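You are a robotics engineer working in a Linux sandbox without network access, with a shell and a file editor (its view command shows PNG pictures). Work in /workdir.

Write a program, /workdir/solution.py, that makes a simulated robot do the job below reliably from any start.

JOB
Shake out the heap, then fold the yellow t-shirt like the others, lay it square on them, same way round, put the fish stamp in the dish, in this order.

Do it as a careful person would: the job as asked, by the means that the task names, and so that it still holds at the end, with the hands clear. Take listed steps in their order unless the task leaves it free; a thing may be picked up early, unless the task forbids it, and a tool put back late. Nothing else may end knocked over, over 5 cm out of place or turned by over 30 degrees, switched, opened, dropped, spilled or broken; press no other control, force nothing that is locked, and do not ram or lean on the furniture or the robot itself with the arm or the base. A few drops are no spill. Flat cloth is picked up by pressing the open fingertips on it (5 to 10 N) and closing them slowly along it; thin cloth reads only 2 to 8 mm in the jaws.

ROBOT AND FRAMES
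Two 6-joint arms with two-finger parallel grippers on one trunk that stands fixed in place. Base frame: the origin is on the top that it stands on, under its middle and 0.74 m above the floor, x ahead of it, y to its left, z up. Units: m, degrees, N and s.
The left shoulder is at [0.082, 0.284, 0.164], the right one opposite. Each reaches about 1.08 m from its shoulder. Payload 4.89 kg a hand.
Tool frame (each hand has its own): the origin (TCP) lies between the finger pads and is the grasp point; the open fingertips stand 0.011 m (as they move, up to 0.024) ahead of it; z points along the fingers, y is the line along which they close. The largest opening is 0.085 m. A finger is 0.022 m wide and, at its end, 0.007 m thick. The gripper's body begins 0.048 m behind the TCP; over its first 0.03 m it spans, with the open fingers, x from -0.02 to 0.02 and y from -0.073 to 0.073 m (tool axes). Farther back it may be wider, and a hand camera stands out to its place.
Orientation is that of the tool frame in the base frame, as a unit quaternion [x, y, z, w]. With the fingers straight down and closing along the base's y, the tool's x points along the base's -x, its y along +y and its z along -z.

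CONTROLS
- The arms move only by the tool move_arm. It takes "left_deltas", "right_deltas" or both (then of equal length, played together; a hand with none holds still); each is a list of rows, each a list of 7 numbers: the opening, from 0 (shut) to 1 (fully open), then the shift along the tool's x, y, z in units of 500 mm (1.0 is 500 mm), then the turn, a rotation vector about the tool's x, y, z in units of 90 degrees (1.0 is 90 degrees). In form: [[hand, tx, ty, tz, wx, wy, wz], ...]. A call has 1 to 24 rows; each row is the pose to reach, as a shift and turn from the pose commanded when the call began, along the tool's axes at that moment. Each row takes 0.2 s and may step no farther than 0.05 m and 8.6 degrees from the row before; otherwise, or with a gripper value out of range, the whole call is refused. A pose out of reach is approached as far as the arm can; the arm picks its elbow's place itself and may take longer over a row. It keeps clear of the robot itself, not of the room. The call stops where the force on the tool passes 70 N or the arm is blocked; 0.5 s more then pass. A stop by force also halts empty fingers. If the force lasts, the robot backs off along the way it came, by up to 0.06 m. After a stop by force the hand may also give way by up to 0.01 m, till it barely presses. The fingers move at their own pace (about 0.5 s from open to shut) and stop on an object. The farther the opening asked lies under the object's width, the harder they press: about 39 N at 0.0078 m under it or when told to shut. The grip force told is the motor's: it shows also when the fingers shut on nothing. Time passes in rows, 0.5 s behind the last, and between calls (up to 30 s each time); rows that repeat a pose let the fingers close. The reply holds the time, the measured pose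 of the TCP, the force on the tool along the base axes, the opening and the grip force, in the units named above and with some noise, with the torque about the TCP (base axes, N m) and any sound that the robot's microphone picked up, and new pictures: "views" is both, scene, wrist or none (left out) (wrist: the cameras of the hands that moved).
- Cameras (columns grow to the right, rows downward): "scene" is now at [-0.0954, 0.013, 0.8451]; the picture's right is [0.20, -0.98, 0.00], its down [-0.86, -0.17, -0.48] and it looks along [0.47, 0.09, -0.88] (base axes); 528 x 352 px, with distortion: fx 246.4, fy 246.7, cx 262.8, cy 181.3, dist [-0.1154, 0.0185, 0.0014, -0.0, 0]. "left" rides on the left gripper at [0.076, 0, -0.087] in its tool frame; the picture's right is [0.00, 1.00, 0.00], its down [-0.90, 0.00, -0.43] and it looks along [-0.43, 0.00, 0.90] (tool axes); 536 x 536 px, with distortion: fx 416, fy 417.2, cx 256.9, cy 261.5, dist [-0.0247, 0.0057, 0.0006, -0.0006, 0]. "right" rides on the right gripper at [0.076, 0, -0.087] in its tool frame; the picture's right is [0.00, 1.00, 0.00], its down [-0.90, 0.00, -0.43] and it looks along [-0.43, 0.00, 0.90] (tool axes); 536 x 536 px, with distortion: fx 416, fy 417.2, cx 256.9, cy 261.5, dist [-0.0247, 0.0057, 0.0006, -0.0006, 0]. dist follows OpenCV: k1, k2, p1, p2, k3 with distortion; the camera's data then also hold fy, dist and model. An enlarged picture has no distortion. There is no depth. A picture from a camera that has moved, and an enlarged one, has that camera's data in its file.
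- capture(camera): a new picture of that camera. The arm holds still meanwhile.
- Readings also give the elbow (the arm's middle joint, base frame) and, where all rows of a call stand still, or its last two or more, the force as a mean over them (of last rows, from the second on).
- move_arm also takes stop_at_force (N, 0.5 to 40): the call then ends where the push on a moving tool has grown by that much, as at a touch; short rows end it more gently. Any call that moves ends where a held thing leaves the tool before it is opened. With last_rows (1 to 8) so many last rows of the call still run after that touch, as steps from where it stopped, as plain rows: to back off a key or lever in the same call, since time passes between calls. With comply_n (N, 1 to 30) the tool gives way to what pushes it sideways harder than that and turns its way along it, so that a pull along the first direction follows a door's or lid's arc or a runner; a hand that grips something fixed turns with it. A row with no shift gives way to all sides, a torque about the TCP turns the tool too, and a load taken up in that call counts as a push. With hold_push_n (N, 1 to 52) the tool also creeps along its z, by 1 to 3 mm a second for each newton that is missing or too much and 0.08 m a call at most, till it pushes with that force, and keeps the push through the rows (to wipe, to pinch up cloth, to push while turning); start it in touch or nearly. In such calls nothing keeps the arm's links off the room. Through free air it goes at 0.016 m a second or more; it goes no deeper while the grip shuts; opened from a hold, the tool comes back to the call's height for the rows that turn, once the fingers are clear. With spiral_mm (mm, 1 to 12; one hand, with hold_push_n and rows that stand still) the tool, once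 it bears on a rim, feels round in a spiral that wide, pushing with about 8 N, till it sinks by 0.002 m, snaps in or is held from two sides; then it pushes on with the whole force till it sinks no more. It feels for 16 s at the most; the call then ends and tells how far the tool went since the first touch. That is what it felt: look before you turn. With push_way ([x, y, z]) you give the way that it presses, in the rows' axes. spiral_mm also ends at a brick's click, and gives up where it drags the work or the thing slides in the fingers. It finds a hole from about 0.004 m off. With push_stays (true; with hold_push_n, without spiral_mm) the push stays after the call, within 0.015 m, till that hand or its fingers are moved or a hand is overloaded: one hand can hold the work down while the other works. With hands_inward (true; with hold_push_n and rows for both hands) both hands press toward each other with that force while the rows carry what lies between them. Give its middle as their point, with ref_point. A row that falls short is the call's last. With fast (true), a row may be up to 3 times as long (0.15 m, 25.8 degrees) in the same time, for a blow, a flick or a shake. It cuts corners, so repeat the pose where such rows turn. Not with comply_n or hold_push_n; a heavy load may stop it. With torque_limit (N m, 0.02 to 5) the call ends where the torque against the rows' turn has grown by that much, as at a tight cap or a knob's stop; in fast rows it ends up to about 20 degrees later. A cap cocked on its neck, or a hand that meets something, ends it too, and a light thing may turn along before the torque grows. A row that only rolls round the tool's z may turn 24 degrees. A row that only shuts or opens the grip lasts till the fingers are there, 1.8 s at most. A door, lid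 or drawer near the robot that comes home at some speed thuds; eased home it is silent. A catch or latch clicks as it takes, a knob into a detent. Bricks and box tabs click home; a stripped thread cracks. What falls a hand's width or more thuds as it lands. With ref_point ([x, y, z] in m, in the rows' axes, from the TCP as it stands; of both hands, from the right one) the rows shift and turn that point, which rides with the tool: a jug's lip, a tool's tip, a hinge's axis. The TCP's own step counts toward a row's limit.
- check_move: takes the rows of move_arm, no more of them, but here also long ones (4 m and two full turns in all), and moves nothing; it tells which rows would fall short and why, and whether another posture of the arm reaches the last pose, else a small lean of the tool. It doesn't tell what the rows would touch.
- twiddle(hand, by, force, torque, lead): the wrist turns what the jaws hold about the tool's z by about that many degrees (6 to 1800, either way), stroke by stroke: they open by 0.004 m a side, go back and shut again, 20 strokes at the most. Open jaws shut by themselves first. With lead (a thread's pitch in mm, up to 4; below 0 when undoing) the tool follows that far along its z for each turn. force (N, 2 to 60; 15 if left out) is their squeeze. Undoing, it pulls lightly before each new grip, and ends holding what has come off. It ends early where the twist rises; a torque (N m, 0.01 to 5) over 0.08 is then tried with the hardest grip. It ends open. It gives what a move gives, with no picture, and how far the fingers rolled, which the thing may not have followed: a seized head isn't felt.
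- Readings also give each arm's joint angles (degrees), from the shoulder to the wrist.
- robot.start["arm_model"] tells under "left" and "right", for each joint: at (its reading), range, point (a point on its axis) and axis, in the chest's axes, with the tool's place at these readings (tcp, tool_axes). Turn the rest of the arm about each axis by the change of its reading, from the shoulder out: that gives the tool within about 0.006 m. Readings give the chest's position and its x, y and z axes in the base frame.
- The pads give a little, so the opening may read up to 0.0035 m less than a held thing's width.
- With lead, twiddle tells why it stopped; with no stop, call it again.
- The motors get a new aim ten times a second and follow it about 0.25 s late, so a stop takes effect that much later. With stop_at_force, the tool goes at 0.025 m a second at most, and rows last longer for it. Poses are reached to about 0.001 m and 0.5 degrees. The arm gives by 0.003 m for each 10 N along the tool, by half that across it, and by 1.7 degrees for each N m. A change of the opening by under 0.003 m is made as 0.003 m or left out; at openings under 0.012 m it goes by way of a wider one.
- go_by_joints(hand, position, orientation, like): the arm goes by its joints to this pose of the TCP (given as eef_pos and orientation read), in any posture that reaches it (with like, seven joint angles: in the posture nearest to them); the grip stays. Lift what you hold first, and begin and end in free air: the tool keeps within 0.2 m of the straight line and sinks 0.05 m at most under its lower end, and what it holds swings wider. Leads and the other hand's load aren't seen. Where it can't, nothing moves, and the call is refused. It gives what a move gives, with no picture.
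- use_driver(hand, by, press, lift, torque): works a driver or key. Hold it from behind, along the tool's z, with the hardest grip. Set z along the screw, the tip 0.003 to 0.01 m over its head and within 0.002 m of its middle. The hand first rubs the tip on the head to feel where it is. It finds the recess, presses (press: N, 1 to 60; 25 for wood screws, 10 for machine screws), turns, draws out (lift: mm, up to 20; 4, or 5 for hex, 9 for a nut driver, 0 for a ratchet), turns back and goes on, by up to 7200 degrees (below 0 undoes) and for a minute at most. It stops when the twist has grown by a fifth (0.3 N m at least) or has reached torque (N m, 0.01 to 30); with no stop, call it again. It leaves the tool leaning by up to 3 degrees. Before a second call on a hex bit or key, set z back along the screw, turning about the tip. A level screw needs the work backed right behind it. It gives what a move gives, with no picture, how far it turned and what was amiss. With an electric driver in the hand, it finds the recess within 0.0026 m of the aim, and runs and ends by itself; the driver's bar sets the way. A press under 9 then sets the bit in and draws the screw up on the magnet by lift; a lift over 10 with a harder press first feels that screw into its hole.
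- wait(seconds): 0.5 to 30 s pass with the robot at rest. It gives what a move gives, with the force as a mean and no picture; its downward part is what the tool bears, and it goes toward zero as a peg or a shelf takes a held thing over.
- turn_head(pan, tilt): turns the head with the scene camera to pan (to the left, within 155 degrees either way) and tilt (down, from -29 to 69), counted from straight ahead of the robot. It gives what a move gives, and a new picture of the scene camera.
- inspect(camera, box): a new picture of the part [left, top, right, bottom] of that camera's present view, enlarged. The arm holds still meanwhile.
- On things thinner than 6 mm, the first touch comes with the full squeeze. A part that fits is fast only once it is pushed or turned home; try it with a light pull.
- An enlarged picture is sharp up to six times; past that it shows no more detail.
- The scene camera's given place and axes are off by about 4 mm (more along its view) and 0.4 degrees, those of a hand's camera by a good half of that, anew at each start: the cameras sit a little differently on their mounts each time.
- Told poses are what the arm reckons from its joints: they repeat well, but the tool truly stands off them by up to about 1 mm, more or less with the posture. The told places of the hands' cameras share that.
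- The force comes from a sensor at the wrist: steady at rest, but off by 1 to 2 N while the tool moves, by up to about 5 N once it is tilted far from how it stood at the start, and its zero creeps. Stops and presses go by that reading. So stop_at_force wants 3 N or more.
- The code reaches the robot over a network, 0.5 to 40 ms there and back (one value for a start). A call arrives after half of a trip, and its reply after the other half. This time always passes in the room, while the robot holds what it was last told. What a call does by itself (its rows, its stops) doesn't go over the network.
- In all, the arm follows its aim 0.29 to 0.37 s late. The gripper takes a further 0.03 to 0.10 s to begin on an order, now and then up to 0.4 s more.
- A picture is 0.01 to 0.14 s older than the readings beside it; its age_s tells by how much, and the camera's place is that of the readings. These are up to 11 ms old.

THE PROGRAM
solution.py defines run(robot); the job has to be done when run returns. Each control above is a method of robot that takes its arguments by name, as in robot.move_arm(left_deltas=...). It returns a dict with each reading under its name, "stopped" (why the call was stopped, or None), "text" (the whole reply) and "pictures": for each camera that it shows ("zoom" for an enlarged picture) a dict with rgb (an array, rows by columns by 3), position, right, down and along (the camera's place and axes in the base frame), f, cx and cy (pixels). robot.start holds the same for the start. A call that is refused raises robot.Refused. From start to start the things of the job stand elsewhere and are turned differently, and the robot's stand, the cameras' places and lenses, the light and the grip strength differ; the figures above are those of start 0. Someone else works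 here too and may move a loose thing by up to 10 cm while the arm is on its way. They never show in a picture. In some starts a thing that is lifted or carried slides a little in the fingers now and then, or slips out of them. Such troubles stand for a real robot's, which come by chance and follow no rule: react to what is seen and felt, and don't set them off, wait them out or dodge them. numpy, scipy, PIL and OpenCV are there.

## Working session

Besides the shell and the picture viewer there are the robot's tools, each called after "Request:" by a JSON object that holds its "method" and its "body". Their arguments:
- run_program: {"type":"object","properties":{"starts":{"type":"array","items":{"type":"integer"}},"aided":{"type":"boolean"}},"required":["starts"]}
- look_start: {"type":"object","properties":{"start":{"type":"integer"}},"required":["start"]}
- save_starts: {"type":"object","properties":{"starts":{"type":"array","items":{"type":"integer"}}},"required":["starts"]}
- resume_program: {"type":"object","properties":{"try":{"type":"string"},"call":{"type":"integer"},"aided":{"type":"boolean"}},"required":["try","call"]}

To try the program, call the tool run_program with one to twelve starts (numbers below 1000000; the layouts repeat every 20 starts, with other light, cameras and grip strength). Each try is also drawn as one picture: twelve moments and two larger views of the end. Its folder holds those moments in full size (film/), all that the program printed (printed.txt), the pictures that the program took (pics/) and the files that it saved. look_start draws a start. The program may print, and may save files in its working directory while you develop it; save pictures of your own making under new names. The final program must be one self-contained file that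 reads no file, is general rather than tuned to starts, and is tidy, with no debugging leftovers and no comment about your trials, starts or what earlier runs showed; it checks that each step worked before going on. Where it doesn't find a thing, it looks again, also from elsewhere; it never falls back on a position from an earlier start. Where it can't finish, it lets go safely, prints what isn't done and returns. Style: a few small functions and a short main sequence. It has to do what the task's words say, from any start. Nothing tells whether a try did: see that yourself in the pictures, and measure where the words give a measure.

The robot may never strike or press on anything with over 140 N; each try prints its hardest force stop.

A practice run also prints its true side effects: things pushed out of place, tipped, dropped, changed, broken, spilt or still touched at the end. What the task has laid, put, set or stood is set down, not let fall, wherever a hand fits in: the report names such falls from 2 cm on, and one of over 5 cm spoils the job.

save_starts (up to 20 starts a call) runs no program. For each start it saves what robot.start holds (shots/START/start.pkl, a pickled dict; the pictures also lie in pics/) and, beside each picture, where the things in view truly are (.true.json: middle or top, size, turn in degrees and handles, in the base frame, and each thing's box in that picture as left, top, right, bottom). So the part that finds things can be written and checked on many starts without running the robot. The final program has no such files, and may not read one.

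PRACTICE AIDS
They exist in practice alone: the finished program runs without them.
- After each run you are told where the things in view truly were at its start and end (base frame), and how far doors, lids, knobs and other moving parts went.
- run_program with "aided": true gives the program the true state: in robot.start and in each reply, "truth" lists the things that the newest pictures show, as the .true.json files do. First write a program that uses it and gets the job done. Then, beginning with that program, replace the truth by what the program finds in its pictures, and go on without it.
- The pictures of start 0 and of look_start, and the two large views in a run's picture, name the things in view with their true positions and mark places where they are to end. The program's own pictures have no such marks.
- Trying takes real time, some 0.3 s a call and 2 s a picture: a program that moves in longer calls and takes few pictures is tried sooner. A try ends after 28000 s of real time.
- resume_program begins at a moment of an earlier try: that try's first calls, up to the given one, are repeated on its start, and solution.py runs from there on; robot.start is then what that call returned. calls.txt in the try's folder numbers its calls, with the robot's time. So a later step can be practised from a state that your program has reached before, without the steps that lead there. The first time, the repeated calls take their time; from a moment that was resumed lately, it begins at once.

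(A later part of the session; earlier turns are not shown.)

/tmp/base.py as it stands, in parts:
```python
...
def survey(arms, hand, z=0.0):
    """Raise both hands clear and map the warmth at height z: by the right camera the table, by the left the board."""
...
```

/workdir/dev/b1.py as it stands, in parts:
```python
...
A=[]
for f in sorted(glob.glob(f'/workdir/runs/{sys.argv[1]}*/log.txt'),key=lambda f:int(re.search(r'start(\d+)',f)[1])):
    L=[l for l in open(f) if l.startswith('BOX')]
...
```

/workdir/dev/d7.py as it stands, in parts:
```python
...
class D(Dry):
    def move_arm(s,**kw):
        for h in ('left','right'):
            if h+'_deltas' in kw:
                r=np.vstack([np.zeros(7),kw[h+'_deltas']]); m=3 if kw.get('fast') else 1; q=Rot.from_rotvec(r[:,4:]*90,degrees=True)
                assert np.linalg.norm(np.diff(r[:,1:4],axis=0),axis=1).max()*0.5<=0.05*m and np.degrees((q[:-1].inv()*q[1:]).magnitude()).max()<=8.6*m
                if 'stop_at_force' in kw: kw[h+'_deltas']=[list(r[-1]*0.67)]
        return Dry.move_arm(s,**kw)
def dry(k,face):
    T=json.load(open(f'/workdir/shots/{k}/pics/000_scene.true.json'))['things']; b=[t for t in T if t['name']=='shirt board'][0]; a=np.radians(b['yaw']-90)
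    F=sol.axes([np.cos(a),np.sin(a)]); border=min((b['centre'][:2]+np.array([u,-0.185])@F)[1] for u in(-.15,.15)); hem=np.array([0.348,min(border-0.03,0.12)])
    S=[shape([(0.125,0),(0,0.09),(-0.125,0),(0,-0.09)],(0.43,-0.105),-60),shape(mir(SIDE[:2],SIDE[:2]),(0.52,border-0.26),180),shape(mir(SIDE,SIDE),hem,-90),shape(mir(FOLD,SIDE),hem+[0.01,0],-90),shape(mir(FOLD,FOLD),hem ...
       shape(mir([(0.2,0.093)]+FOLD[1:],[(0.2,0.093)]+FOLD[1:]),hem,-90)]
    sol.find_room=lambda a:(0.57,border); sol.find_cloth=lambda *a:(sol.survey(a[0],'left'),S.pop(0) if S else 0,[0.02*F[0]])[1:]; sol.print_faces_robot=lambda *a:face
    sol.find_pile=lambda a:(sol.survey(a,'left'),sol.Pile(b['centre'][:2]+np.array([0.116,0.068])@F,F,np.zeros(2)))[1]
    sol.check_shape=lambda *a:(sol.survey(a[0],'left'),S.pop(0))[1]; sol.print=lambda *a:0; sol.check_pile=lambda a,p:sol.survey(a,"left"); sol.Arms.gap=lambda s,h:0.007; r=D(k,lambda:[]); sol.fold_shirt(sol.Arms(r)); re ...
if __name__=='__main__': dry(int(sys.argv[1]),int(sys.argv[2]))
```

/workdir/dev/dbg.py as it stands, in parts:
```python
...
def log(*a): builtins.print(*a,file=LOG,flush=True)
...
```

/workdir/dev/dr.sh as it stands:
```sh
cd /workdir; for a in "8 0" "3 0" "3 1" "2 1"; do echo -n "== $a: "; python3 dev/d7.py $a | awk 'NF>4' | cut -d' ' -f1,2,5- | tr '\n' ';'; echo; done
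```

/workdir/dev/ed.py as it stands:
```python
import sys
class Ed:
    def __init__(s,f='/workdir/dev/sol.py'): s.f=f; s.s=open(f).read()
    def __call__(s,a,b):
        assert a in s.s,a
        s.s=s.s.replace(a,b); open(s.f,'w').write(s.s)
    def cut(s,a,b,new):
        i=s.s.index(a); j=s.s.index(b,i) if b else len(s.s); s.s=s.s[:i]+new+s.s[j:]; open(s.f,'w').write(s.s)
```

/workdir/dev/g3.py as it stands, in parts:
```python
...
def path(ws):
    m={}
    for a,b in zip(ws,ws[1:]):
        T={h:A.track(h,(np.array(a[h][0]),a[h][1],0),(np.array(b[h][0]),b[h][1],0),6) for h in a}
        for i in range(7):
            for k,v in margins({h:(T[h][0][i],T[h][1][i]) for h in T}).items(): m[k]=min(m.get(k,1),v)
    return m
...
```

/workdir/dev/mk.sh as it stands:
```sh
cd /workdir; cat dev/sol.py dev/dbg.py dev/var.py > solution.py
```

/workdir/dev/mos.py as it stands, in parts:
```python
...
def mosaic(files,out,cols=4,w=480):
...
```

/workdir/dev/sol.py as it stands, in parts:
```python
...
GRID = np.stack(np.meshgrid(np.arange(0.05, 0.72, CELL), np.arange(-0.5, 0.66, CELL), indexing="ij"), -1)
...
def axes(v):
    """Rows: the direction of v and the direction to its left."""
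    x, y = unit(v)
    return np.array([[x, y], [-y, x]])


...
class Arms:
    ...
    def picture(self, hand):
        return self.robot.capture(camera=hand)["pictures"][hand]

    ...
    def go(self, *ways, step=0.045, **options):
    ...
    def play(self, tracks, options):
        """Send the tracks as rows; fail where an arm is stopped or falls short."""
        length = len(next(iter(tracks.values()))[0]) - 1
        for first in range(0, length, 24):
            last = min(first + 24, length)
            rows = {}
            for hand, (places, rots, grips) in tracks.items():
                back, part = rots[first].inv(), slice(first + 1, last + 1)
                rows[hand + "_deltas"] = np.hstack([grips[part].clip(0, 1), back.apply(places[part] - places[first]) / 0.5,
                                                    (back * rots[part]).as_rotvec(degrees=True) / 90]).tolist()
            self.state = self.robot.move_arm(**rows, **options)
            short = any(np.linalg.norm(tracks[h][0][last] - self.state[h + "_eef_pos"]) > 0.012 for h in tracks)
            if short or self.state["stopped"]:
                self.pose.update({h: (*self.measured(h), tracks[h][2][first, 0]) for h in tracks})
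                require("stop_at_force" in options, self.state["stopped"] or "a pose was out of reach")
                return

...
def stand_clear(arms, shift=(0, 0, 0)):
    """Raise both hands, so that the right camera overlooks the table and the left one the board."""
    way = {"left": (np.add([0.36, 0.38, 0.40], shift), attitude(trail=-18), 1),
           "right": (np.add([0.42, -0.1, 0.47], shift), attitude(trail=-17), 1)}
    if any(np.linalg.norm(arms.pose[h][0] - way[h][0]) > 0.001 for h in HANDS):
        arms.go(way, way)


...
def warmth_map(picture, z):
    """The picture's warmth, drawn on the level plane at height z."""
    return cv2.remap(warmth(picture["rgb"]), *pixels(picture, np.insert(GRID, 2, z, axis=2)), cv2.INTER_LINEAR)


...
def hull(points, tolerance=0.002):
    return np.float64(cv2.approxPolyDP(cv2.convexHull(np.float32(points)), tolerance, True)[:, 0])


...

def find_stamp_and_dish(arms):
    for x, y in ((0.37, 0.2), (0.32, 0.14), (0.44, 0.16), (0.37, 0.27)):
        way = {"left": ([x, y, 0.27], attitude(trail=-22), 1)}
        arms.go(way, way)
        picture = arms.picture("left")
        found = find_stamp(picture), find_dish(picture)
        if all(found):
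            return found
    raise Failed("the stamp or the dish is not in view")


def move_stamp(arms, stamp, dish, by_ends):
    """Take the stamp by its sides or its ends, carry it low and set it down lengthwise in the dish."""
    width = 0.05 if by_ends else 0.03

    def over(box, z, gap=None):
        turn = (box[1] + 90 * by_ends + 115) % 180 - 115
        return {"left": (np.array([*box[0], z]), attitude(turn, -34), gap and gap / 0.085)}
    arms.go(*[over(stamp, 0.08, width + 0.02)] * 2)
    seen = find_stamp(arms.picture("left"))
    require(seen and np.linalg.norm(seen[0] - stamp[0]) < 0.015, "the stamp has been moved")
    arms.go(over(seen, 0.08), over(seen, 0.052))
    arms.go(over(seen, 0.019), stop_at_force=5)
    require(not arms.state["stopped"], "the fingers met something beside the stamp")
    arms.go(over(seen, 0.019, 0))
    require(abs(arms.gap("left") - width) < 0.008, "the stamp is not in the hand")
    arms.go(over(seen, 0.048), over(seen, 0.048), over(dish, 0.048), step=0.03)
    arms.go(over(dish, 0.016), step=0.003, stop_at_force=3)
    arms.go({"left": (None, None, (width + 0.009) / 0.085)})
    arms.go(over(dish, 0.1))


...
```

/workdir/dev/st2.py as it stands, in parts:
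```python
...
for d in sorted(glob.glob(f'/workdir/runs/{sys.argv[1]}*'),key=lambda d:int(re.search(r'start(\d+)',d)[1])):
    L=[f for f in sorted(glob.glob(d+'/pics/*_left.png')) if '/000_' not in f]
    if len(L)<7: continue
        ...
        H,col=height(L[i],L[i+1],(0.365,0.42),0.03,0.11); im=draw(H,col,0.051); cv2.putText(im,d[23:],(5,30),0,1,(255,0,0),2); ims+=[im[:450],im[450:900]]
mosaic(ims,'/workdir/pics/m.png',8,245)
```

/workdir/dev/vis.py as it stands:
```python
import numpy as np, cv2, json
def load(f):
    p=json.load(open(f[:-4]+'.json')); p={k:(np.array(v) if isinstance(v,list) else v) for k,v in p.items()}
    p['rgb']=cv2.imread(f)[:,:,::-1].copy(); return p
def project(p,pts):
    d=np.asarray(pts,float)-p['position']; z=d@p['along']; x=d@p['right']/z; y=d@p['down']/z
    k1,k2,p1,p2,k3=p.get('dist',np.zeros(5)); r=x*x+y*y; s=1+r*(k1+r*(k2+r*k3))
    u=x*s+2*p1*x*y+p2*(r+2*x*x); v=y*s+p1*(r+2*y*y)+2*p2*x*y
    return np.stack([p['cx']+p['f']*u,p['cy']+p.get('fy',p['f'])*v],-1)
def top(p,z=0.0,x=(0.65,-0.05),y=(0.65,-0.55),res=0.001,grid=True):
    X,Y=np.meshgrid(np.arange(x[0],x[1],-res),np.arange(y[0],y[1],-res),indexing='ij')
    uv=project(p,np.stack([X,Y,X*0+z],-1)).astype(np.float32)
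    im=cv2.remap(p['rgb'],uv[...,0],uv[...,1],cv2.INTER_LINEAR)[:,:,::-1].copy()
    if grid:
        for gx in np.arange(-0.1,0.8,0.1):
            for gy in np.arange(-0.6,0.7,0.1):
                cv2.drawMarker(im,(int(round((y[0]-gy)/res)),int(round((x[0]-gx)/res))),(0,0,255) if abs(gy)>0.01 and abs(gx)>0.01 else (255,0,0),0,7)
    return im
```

```bash
cd /workdir/dev; python3 - <<'EOF'
from ed import *
rep=Ed()
rep('''            self.state = self.robot.move_arm(**rows, **options)
''','''            try:
                self.state = self.robot.move_arm(**rows, **options)
            except self.robot.Refused as why:
                self.state = {**self.state, "stopped": f"a move was refused ({why})"}
''')
rep('''def find_stamp_and_dish(''','''def dish_is_at(picture, dish):
    """Whether the dish still hides the board at that place."""
    turn = np.radians(dish[1])
    inside = (abs((GRID - dish[0]) @ axes([np.cos(turn), np.sin(turn)]).T) < [0.036, 0.029]).all(2)
    return (warmth_map(picture, 0.023)[inside] < -0.1).mean() < 0.02


def find_stamp_and_dish(''')
rep('''    arms.go(over(dish, 0.016), step=0.003, stop_at_force=3)
    arms.go({"left": (None, None, (width + 0.009) / 0.085)})
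    arms.go(over(dish, 0.1))
''','''    goal = dish if dish_is_at(arms.picture("left"), dish) else seen
    arms.go(over(goal, 0.048), step=0.03)
    arms.go(over(goal, 0.016), step=0.003, stop_at_force=3)
    arms.go({"left": (None, None, (width + 0.009) / 0.085)})
    arms.go(over(goal, 0.1))
''')
rep('''    """Take the stamp by its sides or its ends, carry it low and set it down lengthwise in the dish."""''',
'''    """Take the stamp by its sides or its ends, carry it low and set it lengthwise in the dish, or back if that has gone."""''')
rep=Ed('/workdir/dev/d7.py')
rep("sol.survey(a[0],'left')","sol.stand_clear(a[0])"); rep("sol.survey(a,'left')","sol.stand_clear(a)"); rep('sol.survey(a,"left")','sol.stand_clear(a)')
EOF
cat > var.py <<'EOF'
_dia=dish_is_at
def dish_is_at(p,d):
    r=_dia(p,d); log("NOTE dish",r,[list(np.round(d[0],4)),round(d[1],1)]); return r
def vary(v):
    return {"fold_shirt":lambda a:stand_clear(a)}
EOF
sh mk.sh; sh dr.sh
```

```text
== 8 0: 20 lay_flat j6 0.025@17;22 let_go wall 0.033@6;23 stand_clear wall 0.028@1;31 pinch wall 0.020@14;38 pinch j6 0.030@22;39 pinch j6 0.030@0;40 pinch j6 0.032@0;41 pinch j6 0.032@0;45 pinch arms 0.032@22;49 stack arms 0.034@4;52 let_go reach 0.021@7;
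== 3 0: 20 lay_flat j6 0.022@17;23 stand_clear wall 0.028@1;31 pinch wall 0.017@14;38 pinch j6 0.032@22;39 pinch j6 0.032@0;40 pinch j6 0.033@0;41 pinch j6 0.033@0;46 pinch reach 0.034@22 arms 0.030@22;50 stack arms 0.029@4;
== 3 1: 21 lay_flat j6 0.030@11;22 let_go j6 0.030@5;32 pinch wall 0.017@14;39 pinch j6 0.032@22;40 pinch j6 0.032@0;41 pinch j6 0.033@0;42 pinch j6 0.033@0;47 pinch reach 0.034@22 arms 0.030@22;51 stack arms 0.029@4;
== 2 1: 21 lay_flat j6 0.029@11;22 let_go j6 0.029@0;32 pinch wall 0.020@14;39 pinch j6 0.030@22;40 pinch j6 0.030@0;41 pinch j6 0.032@0;42 pinch j6 0.032@0;46 pinch arms 0.032@22;50 stack arms 0.034@4;53 let_go reach 0.034@7;
```

Request:
{"method": "run_program", "body": {"starts": [112,113,114,115,116,117,118,119,120,121,122,123], "aided": true}}

```text
start 112: the program ran to its end; ended at 170 s after 98 calls; force stops 0; side effects: none; picture: runs/029_start112/film.png
truly, at the start (base frame, m): yellow t-shirt middle [0.433, -0.096, 0.032], its own corners (two of the hem, then the upper outer ends) [[0.354, -0.1, 0.001], [0.426, -0.091, 0.001], [0.482, -0.194, 0.001], [0.378, -0.019, 0.001]], the middle of its top edge [0.517, -0.118, 0.005], 21% lying open; fish stamp middle [0.305, 0.204, 0.023], turned 100.0 degrees; dish top [0.443, 0.227, 0.013], turned 100.0 degrees; dish middle [0.443, 0.227, 0.017], turned 100.0 degrees; folded yellow t-shirt middle [0.364, 0.421, 0.04], turned 101.0 degrees; shirt board middle [0.371, 0.352, 0.005], turned 100.0 degrees; folded yellow t-shirt middle [0.354, 0.409, 0.019], turned 98.0 degrees
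truly, at the end (base frame, m): yellow t-shirt middle [0.433, -0.096, 0.032], its own corners (two of the hem, then the upper outer ends) [[0.354, -0.1, 0.001], [0.426, -0.091, 0.001], [0.482, -0.194, 0.001], [0.378, -0.019, 0.001]], the middle of its top edge [0.517, -0.118, 0.005], 21% lying open; fish stamp middle [0.347, 0.219, 0.023], turned 97.0 degrees; dish top [0.443, 0.227, 0.013], turned 100.0 degrees; folded yellow t-shirt middle [0.364, 0.421, 0.04], turned 101.0 degrees; folded yellow t-shirt middle [0.354, 0.409, 0.019], turned 98.0 degrees; shirt board middle [0.371, 0.352, 0.005], turned 100.0 degrees; dish middle [0.443, 0.227, 0.017], turned 100.0 degrees

start 113: the program ran to its end; ended at 188 s after 106 calls; force stops 0; side effects: none; picture: runs/029_start113/film.png
truly, at the start (base frame, m): yellow t-shirt middle [0.433, -0.096, 0.032], its own corners (two of the hem, then the upper outer ends) [[0.354, -0.1, 0.001], [0.426, -0.091, 0.001], [0.482, -0.194, 0.001], [0.378, -0.019, 0.001]], the middle of its top edge [0.517, -0.118, 0.005], 21% lying open; fish stamp middle [0.265, 0.221, 0.023], turned 87.0 degrees; dish top [0.404, 0.213, 0.013], turned 87.0 degrees; folded yellow t-shirt middle [0.372, 0.42, 0.04], turned 88.0 degrees; folded yellow t-shirt middle [0.362, 0.419, 0.019], turned 85.0 degrees; dish middle [0.404, 0.213, 0.017], turned 87.0 degrees; shirt board middle [0.363, 0.35, 0.005], turned 87.0 degrees
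truly, at the end (base frame, m): yellow t-shirt middle [0.433, -0.096, 0.032], its own corners (two of the hem, then the upper outer ends) [[0.354, -0.1, 0.001], [0.426, -0.091, 0.001], [0.482, -0.194, 0.001], [0.378, -0.019, 0.001]], the middle of its top edge [0.517, -0.118, 0.005], 21% lying open; fish stamp middle [0.263, 0.221, 0.023], turned 90.0 degrees; dish top [0.404, 0.212, 0.013], turned 87.0 degrees; folded yellow t-shirt middle [0.372, 0.42, 0.04], turned 88.0 degrees; folded yellow t-shirt middle [0.362, 0.419, 0.019], turned 85.0 degrees; shirt board middle [0.363, 0.35, 0.005], turned 87.0 degrees; dish middle [0.404, 0.212, 0.017], turned 87.0 degrees

start 114: the program ran to its end; ended at 191 s after 106 calls; force stops 0; side effects: none; picture: runs/029_start114/film.png
truly, at the start (base frame, m): yellow t-shirt middle [0.433, -0.096, 0.032], its own corners (two of the hem, then the upper outer ends) [[0.354, -0.1, 0.001], [0.426, -0.091, 0.001], [0.482, -0.194, 0.001], [0.378, -0.019, 0.001]], the middle of its top edge [0.517, -0.118, 0.005], 21% lying open; fish stamp middle [0.221, 0.22, 0.023], turned 83.0 degrees; dish top [0.36, 0.204, 0.013], turned 83.0 degrees; dish middle [0.36, 0.204, 0.017], turned 83.0 degrees; folded yellow t-shirt middle [0.339, 0.412, 0.04], turned 85.0 degrees; shirt board middle [0.326, 0.343, 0.005], turned 83.0 degrees; folded yellow t-shirt middle [0.329, 0.414, 0.019], turned 82.0 degrees
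truly, at the end (base frame, m): yellow t-shirt middle [0.433, -0.096, 0.032], its own corners (two of the hem, then the upper outer ends) [[0.354, -0.1, 0.001], [0.426, -0.091, 0.001], [0.482, -0.194, 0.001], [0.378, -0.019, 0.001]], the middle of its top edge [0.517, -0.118, 0.005], 21% lying open; fish stamp middle [0.226, 0.223, 0.023], turned 83.0 degrees; dish top [0.36, 0.204, 0.013], turned 83.0 degrees; folded yellow t-shirt middle [0.339, 0.412, 0.04], turned 85.0 degrees; folded yellow t-shirt middle [0.329, 0.414, 0.019], turned 82.0 degrees; shirt board middle [0.326, 0.343, 0.005], turned 83.0 degrees; dish middle [0.36, 0.204, 0.017], turned 83.0 degrees

start 115: the program ran to its end; ended at 186 s after 106 calls; force stops 0; side effects: none; picture: runs/029_start115/film.png
truly, at the start (base frame, m): yellow t-shirt middle [0.433, -0.096, 0.032], its own corners (two of the hem, then the upper outer ends) [[0.354, -0.1, 0.001], [0.426, -0.091, 0.001], [0.482, -0.194, 0.001], [0.378, -0.019, 0.001]], the middle of its top edge [0.517, -0.118, 0.005], 21% lying open; fish stamp middle [0.284, 0.228, 0.023], turned 96.0 degrees; dish top [0.423, 0.242, 0.013], turned 96.0 degrees; dish middle [0.423, 0.242, 0.017], turned 96.0 degrees; folded yellow t-shirt middle [0.357, 0.441, 0.04], turned 97.0 degrees; shirt board middle [0.359, 0.371, 0.005], turned 96.0 degrees; folded yellow t-shirt middle [0.346, 0.432, 0.019], turned 95.0 degrees
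truly, at the end (base frame, m): yellow t-shirt middle [0.433, -0.096, 0.032], its own corners (two of the hem, then the upper outer ends) [[0.354, -0.1, 0.001], [0.426, -0.091, 0.001], [0.482, -0.194, 0.001], [0.378, -0.019, 0.001]], the middle of its top edge [0.517, -0.118, 0.005], 21% lying open; fish stamp middle [0.274, 0.219, 0.023], turned 90.0 degrees; dish top [0.423, 0.242, 0.013], turned 96.0 degrees; folded yellow t-shirt middle [0.357, 0.441, 0.04], turned 97.0 degrees; folded yellow t-shirt middle [0.346, 0.432, 0.019], turned 95.0 degrees; shirt board middle [0.359, 0.371, 0.005], turned 96.0 degrees; dish middle [0.423, 0.242, 0.017], turned 96.0 degrees

start 116: the program ran to its end; ended at 183 s after 106 calls; force stops 0; side effects: none; picture: runs/029_start116/film.png
truly, at the start (base frame, m): yellow t-shirt middle [0.427, -0.114, 0.032], its own corners (two of the hem, then the upper outer ends) [[0.506, -0.11, 0.001], [0.434, -0.119, 0.001], [0.378, -0.016, 0.001], [0.482, -0.191, 0.001]], the middle of its top edge [0.343, -0.092, 0.005], 20% lying open; fish stamp middle [0.26, 0.244, 0.023], turned 86.0 degrees; dish top [0.4, 0.234, 0.013], turned 86.0 degrees; dish middle [0.4, 0.234, 0.017], turned 86.0 degrees
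truly, at the end (base frame, m): yellow t-shirt middle [0.427, -0.114, 0.032], its own corners (two of the hem, then the upper outer ends) [[0.506, -0.11, 0.001], [0.434, -0.119, 0.001], [0.378, -0.016, 0.001], [0.482, -0.191, 0.001]], the middle of its top edge [0.343, -0.092, 0.005], 20% lying open; fish stamp middle [0.258, 0.241, 0.023], turned 90.0 degrees; dish top [0.4, 0.234, 0.013], turned 86.0 degrees; folded yellow t-shirt middle [0.37, 0.442, 0.04], turned 87.0 degrees; folded yellow t-shirt middle [0.36, 0.441, 0.019], turned 85.0 degrees; shirt board middle [0.36, 0.373, 0.005], turned 86.0 degrees; dish middle [0.4, 0.234, 0.017], turned 86.0 degrees

start 117: the program ran to its end; ended at 175 s after 98 calls; force stops 0; side effects: none; picture: runs/029_start117/film.png
truly, at the start (base frame, m): yellow t-shirt middle [0.427, -0.114, 0.032], its own corners (two of the hem, then the upper outer ends) [[0.506, -0.11, 0.001], [0.434, -0.119, 0.001], [0.378, -0.016, 0.001], [0.482, -0.191, 0.001]], the middle of its top edge [0.343, -0.092, 0.005], 20% lying open; fish stamp middle [0.237, 0.259, 0.023], turned 79.0 degrees; dish top [0.375, 0.232, 0.013], turned 79.0 degrees; dish middle [0.375, 0.232, 0.017], turned 79.0 degrees; shirt board middle [0.351, 0.374, 0.005], turned 79.0 degrees; folded yellow t-shirt middle [0.37, 0.442, 0.04], turned 80.0 degrees; folded yellow t-shirt middle [0.36, 0.444, 0.019], turned 78.0 degrees
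truly, at the end (base frame, m): yellow t-shirt middle [0.427, -0.114, 0.032], its own corners (two of the hem, then the upper outer ends) [[0.506, -0.11, 0.001], [0.434, -0.119, 0.001], [0.378, -0.016, 0.001], [0.482, -0.191, 0.001]], the middle of its top edge [0.343, -0.092, 0.005], 20% lying open; fish stamp middle [0.296, 0.306, 0.023], turned 79.0 degrees; dish top [0.375, 0.232, 0.013], turned 79.0 degrees; folded yellow t-shirt middle [0.37, 0.442, 0.04], turned 80.0 degrees; folded yellow t-shirt middle [0.36, 0.444, 0.019], turned 78.0 degrees; shirt board middle [0.352, 0.374, 0.005], turned 79.0 degrees; dish middle [0.375, 0.232, 0.017], turned 79.0 degrees

start 118: the program ran to its end; ended at 175 s after 98 calls; force stops 0; side effects: none; picture: runs/029_start118/film.png
truly, at the start (base frame, m): yellow t-shirt middle [0.427, -0.114, 0.032], its own corners (two of the hem, then the upper outer ends) [[0.506, -0.11, 0.001], [0.434, -0.119, 0.001], [0.378, -0.016, 0.001], [0.482, -0.191, 0.001]], the middle of its top edge [0.343, -0.092, 0.005], 20% lying open; fish stamp middle [0.211, 0.255, 0.023], turned 76.0 degrees; dish top [0.347, 0.221, 0.013], turned 76.0 degrees; dish middle [0.347, 0.221, 0.017], turned 76.0 degrees; shirt board middle [0.331, 0.364, 0.005], turned 76.0 degrees; folded yellow t-shirt middle [0.353, 0.43, 0.04], turned 77.0 degrees
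truly, at the end (base frame, m): yellow t-shirt middle [0.427, -0.114, 0.032], its own corners (two of the hem, then the upper outer ends) [[0.506, -0.11, 0.001], [0.434, -0.119, 0.001], [0.378, -0.016, 0.001], [0.482, -0.191, 0.001]], the middle of its top edge [0.343, -0.092, 0.005], 20% lying open; fish stamp middle [0.262, 0.295, 0.023], turned 76.0 degrees; dish top [0.347, 0.221, 0.013], turned 76.0 degrees; folded yellow t-shirt middle [0.353, 0.43, 0.04], turned 77.0 degrees; folded yellow t-shirt middle [0.344, 0.431, 0.019], turned 74.0 degrees; shirt board middle [0.331, 0.364, 0.005], turned 76.0 degrees; dish middle [0.347, 0.221, 0.017], turned 76.0 degrees

start 119: the program ran to its end; ended at 176 s after 101 calls; force stops 0; side effects: none; picture: runs/029_start119/film.png
truly, at the start (base frame, m): yellow t-shirt middle [0.433, -0.096, 0.032], its own corners (two of the hem, then the upper outer ends) [[0.354, -0.1, 0.001], [0.426, -0.091, 0.001], [0.482, -0.194, 0.001], [0.378, -0.019, 0.001]], the middle of its top edge [0.517, -0.118, 0.005], 21% lying open; fish stamp middle [0.276, 0.198, 0.023], turned 98.0 degrees; dish top [0.414, 0.218, 0.013], turned 98.0 degrees; folded yellow t-shirt middle [0.341, 0.414, 0.04], turned 99.0 degrees; dish middle [0.414, 0.218, 0.017], turned 98.0 degrees; folded yellow t-shirt middle [0.33, 0.402, 0.019], turned 97.0 degrees; shirt board middle [0.346, 0.344, 0.005], turned 98.0 degrees
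truly, at the end (base frame, m): yellow t-shirt middle [0.433, -0.096, 0.032], its own corners (two of the hem, then the upper outer ends) [[0.354, -0.1, 0.001], [0.426, -0.091, 0.001], [0.482, -0.194, 0.001], [0.378, -0.019, 0.001]], the middle of its top edge [0.517, -0.118, 0.005], 21% lying open; fish stamp middle [0.332, 0.261, 0.023], turned 90.0 degrees; dish top [0.414, 0.218, 0.013], turned 98.0 degrees; folded yellow t-shirt middle [0.341, 0.414, 0.04], turned 99.0 degrees; folded yellow t-shirt middle [0.33, 0.402, 0.019], turned 97.0 degrees; shirt board middle [0.346, 0.344, 0.005], turned 98.0 degrees; dish middle [0.414, 0.218, 0.017], turned 98.0 degrees

start 120: the program ran to its end; ended at 151 s after 89 calls; force stops 0; side effects: none; picture: runs/029_start120/film.png
truly, at the start (base frame, m): yellow t-shirt middle [0.433, -0.096, 0.032], its own corners (two of the hem, then the upper outer ends) [[0.354, -0.1, 0.001], [0.426, -0.091, 0.001], [0.482, -0.194, 0.001], [0.378, -0.019, 0.001]], the middle of its top edge [0.517, -0.118, 0.005], 21% lying open; fish stamp middle [0.276, 0.21, 0.023], turned 90.0 degrees; dish top [0.416, 0.21, 0.013], turned 90.0 degrees; dish middle [0.416, 0.21, 0.017], turned 90.0 degrees; folded yellow t-shirt middle [0.371, 0.415, 0.04], turned 91.0 degrees; shirt board middle [0.366, 0.345, 0.005], turned 90.0 degrees; folded yellow t-shirt middle [0.361, 0.411, 0.019], turned 89.0 degrees
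truly, at the end (base frame, m): yellow t-shirt middle [0.433, -0.096, 0.032], its own corners (two of the hem, then the upper outer ends) [[0.354, -0.1, 0.001], [0.426, -0.091, 0.001], [0.482, -0.194, 0.001], [0.378, -0.019, 0.001]], the middle of its top edge [0.517, -0.118, 0.005], 21% lying open; fish stamp middle [0.336, 0.277, 0.023], turned 82.0 degrees; dish top [0.416, 0.21, 0.013], turned 90.0 degrees; folded yellow t-shirt middle [0.373, 0.423, 0.04], turned 91.0 degrees; folded yellow t-shirt middle [0.361, 0.411, 0.019], turned 89.0 degrees; shirt board middle [0.366, 0.345, 0.005], turned 90.0 degrees; dish middle [0.416, 0.21, 0.017], turned 90.0 degrees

start 121: the program ran to its end; ended at 155 s after 92 calls; force stops 0; side effects: none; picture: runs/029_start121/film.png
truly, at the start (base frame, m): yellow t-shirt middle [0.433, -0.096, 0.032], its own corners (two of the hem, then the upper outer ends) [[0.354, -0.1, 0.001], [0.426, -0.091, 0.001], [0.482, -0.194, 0.001], [0.378, -0.019, 0.001]], the middle of its top edge [0.517, -0.118, 0.005], 21% lying open; fish stamp middle [0.272, 0.213, 0.023], turned 94.0 degrees; dish top [0.412, 0.222, 0.013], turned 94.0 degrees; folded yellow t-shirt middle [0.353, 0.423, 0.04], turned 95.0 degrees; folded yellow t-shirt middle [0.341, 0.416, 0.019], turned 93.0 degrees; shirt board middle [0.353, 0.354, 0.005], turned 94.0 degrees; dish middle [0.412, 0.222, 0.017], turned 94.0 degrees
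truly, at the end (base frame, m): yellow t-shirt middle [0.433, -0.096, 0.032], its own corners (two of the hem, then the upper outer ends) [[0.354, -0.1, 0.001], [0.426, -0.091, 0.001], [0.482, -0.194, 0.001], [0.378, -0.019, 0.001]], the middle of its top edge [0.517, -0.118, 0.005], 21% lying open; fish stamp middle [0.242, 0.283, 0.023], turned 94.0 degrees; dish top [0.414, 0.223, 0.013], turned 94.0 degrees; folded yellow t-shirt middle [0.355, 0.426, 0.04], turned 95.0 degrees; folded yellow t-shirt middle [0.341, 0.416, 0.019], turned 93.0 degrees; shirt board middle [0.353, 0.354, 0.005], turned 94.0 degrees; dish middle [0.414, 0.223, 0.017], turned 94.0 degrees

start 122: the program ran to its end; ended at 177 s after 106 calls; force stops 0; side effects: none; picture: runs/029_start122/film.png
truly, at the start (base frame, m): yellow t-shirt middle [0.427, -0.114, 0.032], its own corners (two of the hem, then the upper outer ends) [[0.506, -0.11, 0.001], [0.434, -0.119, 0.001], [0.378, -0.016, 0.001], [0.482, -0.191, 0.001]], the middle of its top edge [0.343, -0.092, 0.005], 20% lying open; fish stamp middle [0.265, 0.221, 0.023], turned 96.0 degrees; dish top [0.404, 0.235, 0.013], turned 96.0 degrees; dish middle [0.404, 0.235, 0.017], turned 96.0 degrees
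truly, at the end (base frame, m): yellow t-shirt middle [0.427, -0.114, 0.032], its own corners (two of the hem, then the upper outer ends) [[0.506, -0.11, 0.001], [0.434, -0.119, 0.001], [0.378, -0.016, 0.001], [0.482, -0.191, 0.001]], the middle of its top edge [0.343, -0.092, 0.005], 20% lying open; fish stamp middle [0.269, 0.225, 0.023], turned 95.0 degrees; dish top [0.405, 0.235, 0.013], turned 96.0 degrees; folded yellow t-shirt middle [0.339, 0.434, 0.04], turned 97.0 degrees; folded yellow t-shirt middle [0.327, 0.425, 0.019], turned 94.0 degrees; shirt board middle [0.341, 0.364, 0.005], turned 96.0 degrees; dish middle [0.405, 0.235, 0.017], turned 96.0 degrees

start 123: the program ran to its end; ended at 166 s after 95 calls; force stops 0; side effects: none; picture: runs/029_start123/film.png
truly, at the start (base frame, m): yellow t-shirt middle [0.427, -0.114, 0.032], its own corners (two of the hem, then the upper outer ends) [[0.506, -0.11, 0.001], [0.434, -0.119, 0.001], [0.378, -0.016, 0.001], [0.482, -0.191, 0.001]], the middle of its top edge [0.343, -0.092, 0.005], 20% lying open; fish stamp middle [0.211, 0.265, 0.023], turned 72.0 degrees; dish top [0.344, 0.221, 0.013], turned 72.0 degrees; dish middle [0.344, 0.221, 0.017], turned 72.0 degrees; shirt board middle [0.339, 0.365, 0.005], turned 72.0 degrees; folded yellow t-shirt middle [0.365, 0.43, 0.04], turned 73.0 degrees; folded yellow t-shirt middle [0.356, 0.428, 0.019], turned 70.0 degrees
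truly, at the end (base frame, m): yellow t-shirt middle [0.427, -0.114, 0.032], its own corners (two of the hem, then the upper outer ends) [[0.506, -0.11, 0.001], [0.434, -0.119, 0.001], [0.378, -0.016, 0.001], [0.482, -0.191, 0.001]], the middle of its top edge [0.343, -0.092, 0.005], 20% lying open; fish stamp middle [0.251, 0.313, 0.023], turned 72.0 degrees; dish top [0.344, 0.221, 0.013], turned 72.0 degrees; folded yellow t-shirt middle [0.368, 0.432, 0.04], turned 72.0 degrees; folded yellow t-shirt middle [0.356, 0.428, 0.019], turned 70.0 degrees; shirt board middle [0.339, 0.365, 0.005], turned 72.0 degrees; dish middle [0.344, 0.221, 0.017], turned 72.0 degrees
```

```bash
cd /workdir; grep -c "NOTE dish False" runs/029*/log.txt; cat > dev/x1.py <<'EOF'
import sys; sys.path.insert(0,'/workdir/dev')
from vis import *; from mos import mosaic; import glob,re,sol
ims=[]
for d in sorted(glob.glob('/workdir/runs/029*'))[:12:2]:
    L=open(d+'/log.txt').read().split('\n'); caps=[l for l in L if ' capture ' in l or l.startswith('NOTE dish')]
    fs=[f for f in sorted(glob.glob(d+'/pics/*_left.png')) if '/000_' not in f]
    n=-1
    for l in caps:
        if l.startswith('NOTE'): break
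        n+=1
    dish=eval(l.split(' ',3)[3].replace('np.float64',''))
    p=load(fs[n]); ims.append(p['rgb'][:,:,::-1].copy())
    w=sol.warmth_map(p,0.023); i,j=np.int32((np.array(dish[0])-sol.GRID[0,0])/sol.CELL); w=w[i-40:i+40,j-40:j+40][::-1,::-1]
    ims.append(cv2.resize(cv2.applyColorMap(np.uint8(np.clip((w+0.4)/0.8,0,1)*255),2),(536,536),interpolation=0))
mosaic(ims,'/workdir/pics/m.png',6,300)
EOF
python3 dev/x1.py; grep -h "NOTE !" runs/029*/log.txt | sort | uniq -c; grep NOTE runs/029_start120/log.txt
```

```text
runs/029_start112/log.txt:7
runs/029_start113/log.txt:8
runs/029_start114/log.txt:8
runs/029_start115/log.txt:8
runs/029_start116/log.txt:8
runs/029_start117/log.txt:7
runs/029_start118/log.txt:7
runs/029_start119/log.txt:7
runs/029_start120/log.txt:5
runs/029_start121/log.txt:6
runs/029_start122/log.txt:8
runs/029_start123/log.txt:6
     12 NOTE ! Stopped because the stamp does not stay in the dish: the stamp is not in the dish.
      4 NOTE ! Trying the stamp again: the fingers met something beside the stamp.
      4 NOTE ! Trying the stamp again: the stamp has been moved.
      3 NOTE ! Trying the stamp again: the stamp is not in the hand.
NOTE dish False [[np.float32(0.414), np.float32(0.214)], np.float32(0.0)]
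NOTE dish False [[np.float32(0.413), np.float32(0.214)], np.float32(0.0)]
NOTE ! Trying the stamp again: the stamp is not in the hand.
NOTE ! Trying the stamp again: the fingers met something beside the stamp.
NOTE dish False [[np.float32(0.413), np.float32(0.214)], np.float32(0.0)]
NOTE dish False [[np.float32(0.414), np.float32(0.215)], np.float32(0.0)]
NOTE dish False [[np.float32(0.414), np.float32(0.214)], np.float32(0.0)]
NOTE ! Trying the stamp again: the fingers met something beside the stamp.
NOTE ! Stopped because the stamp does not stay in the dish: the stamp is not in the dish.
```

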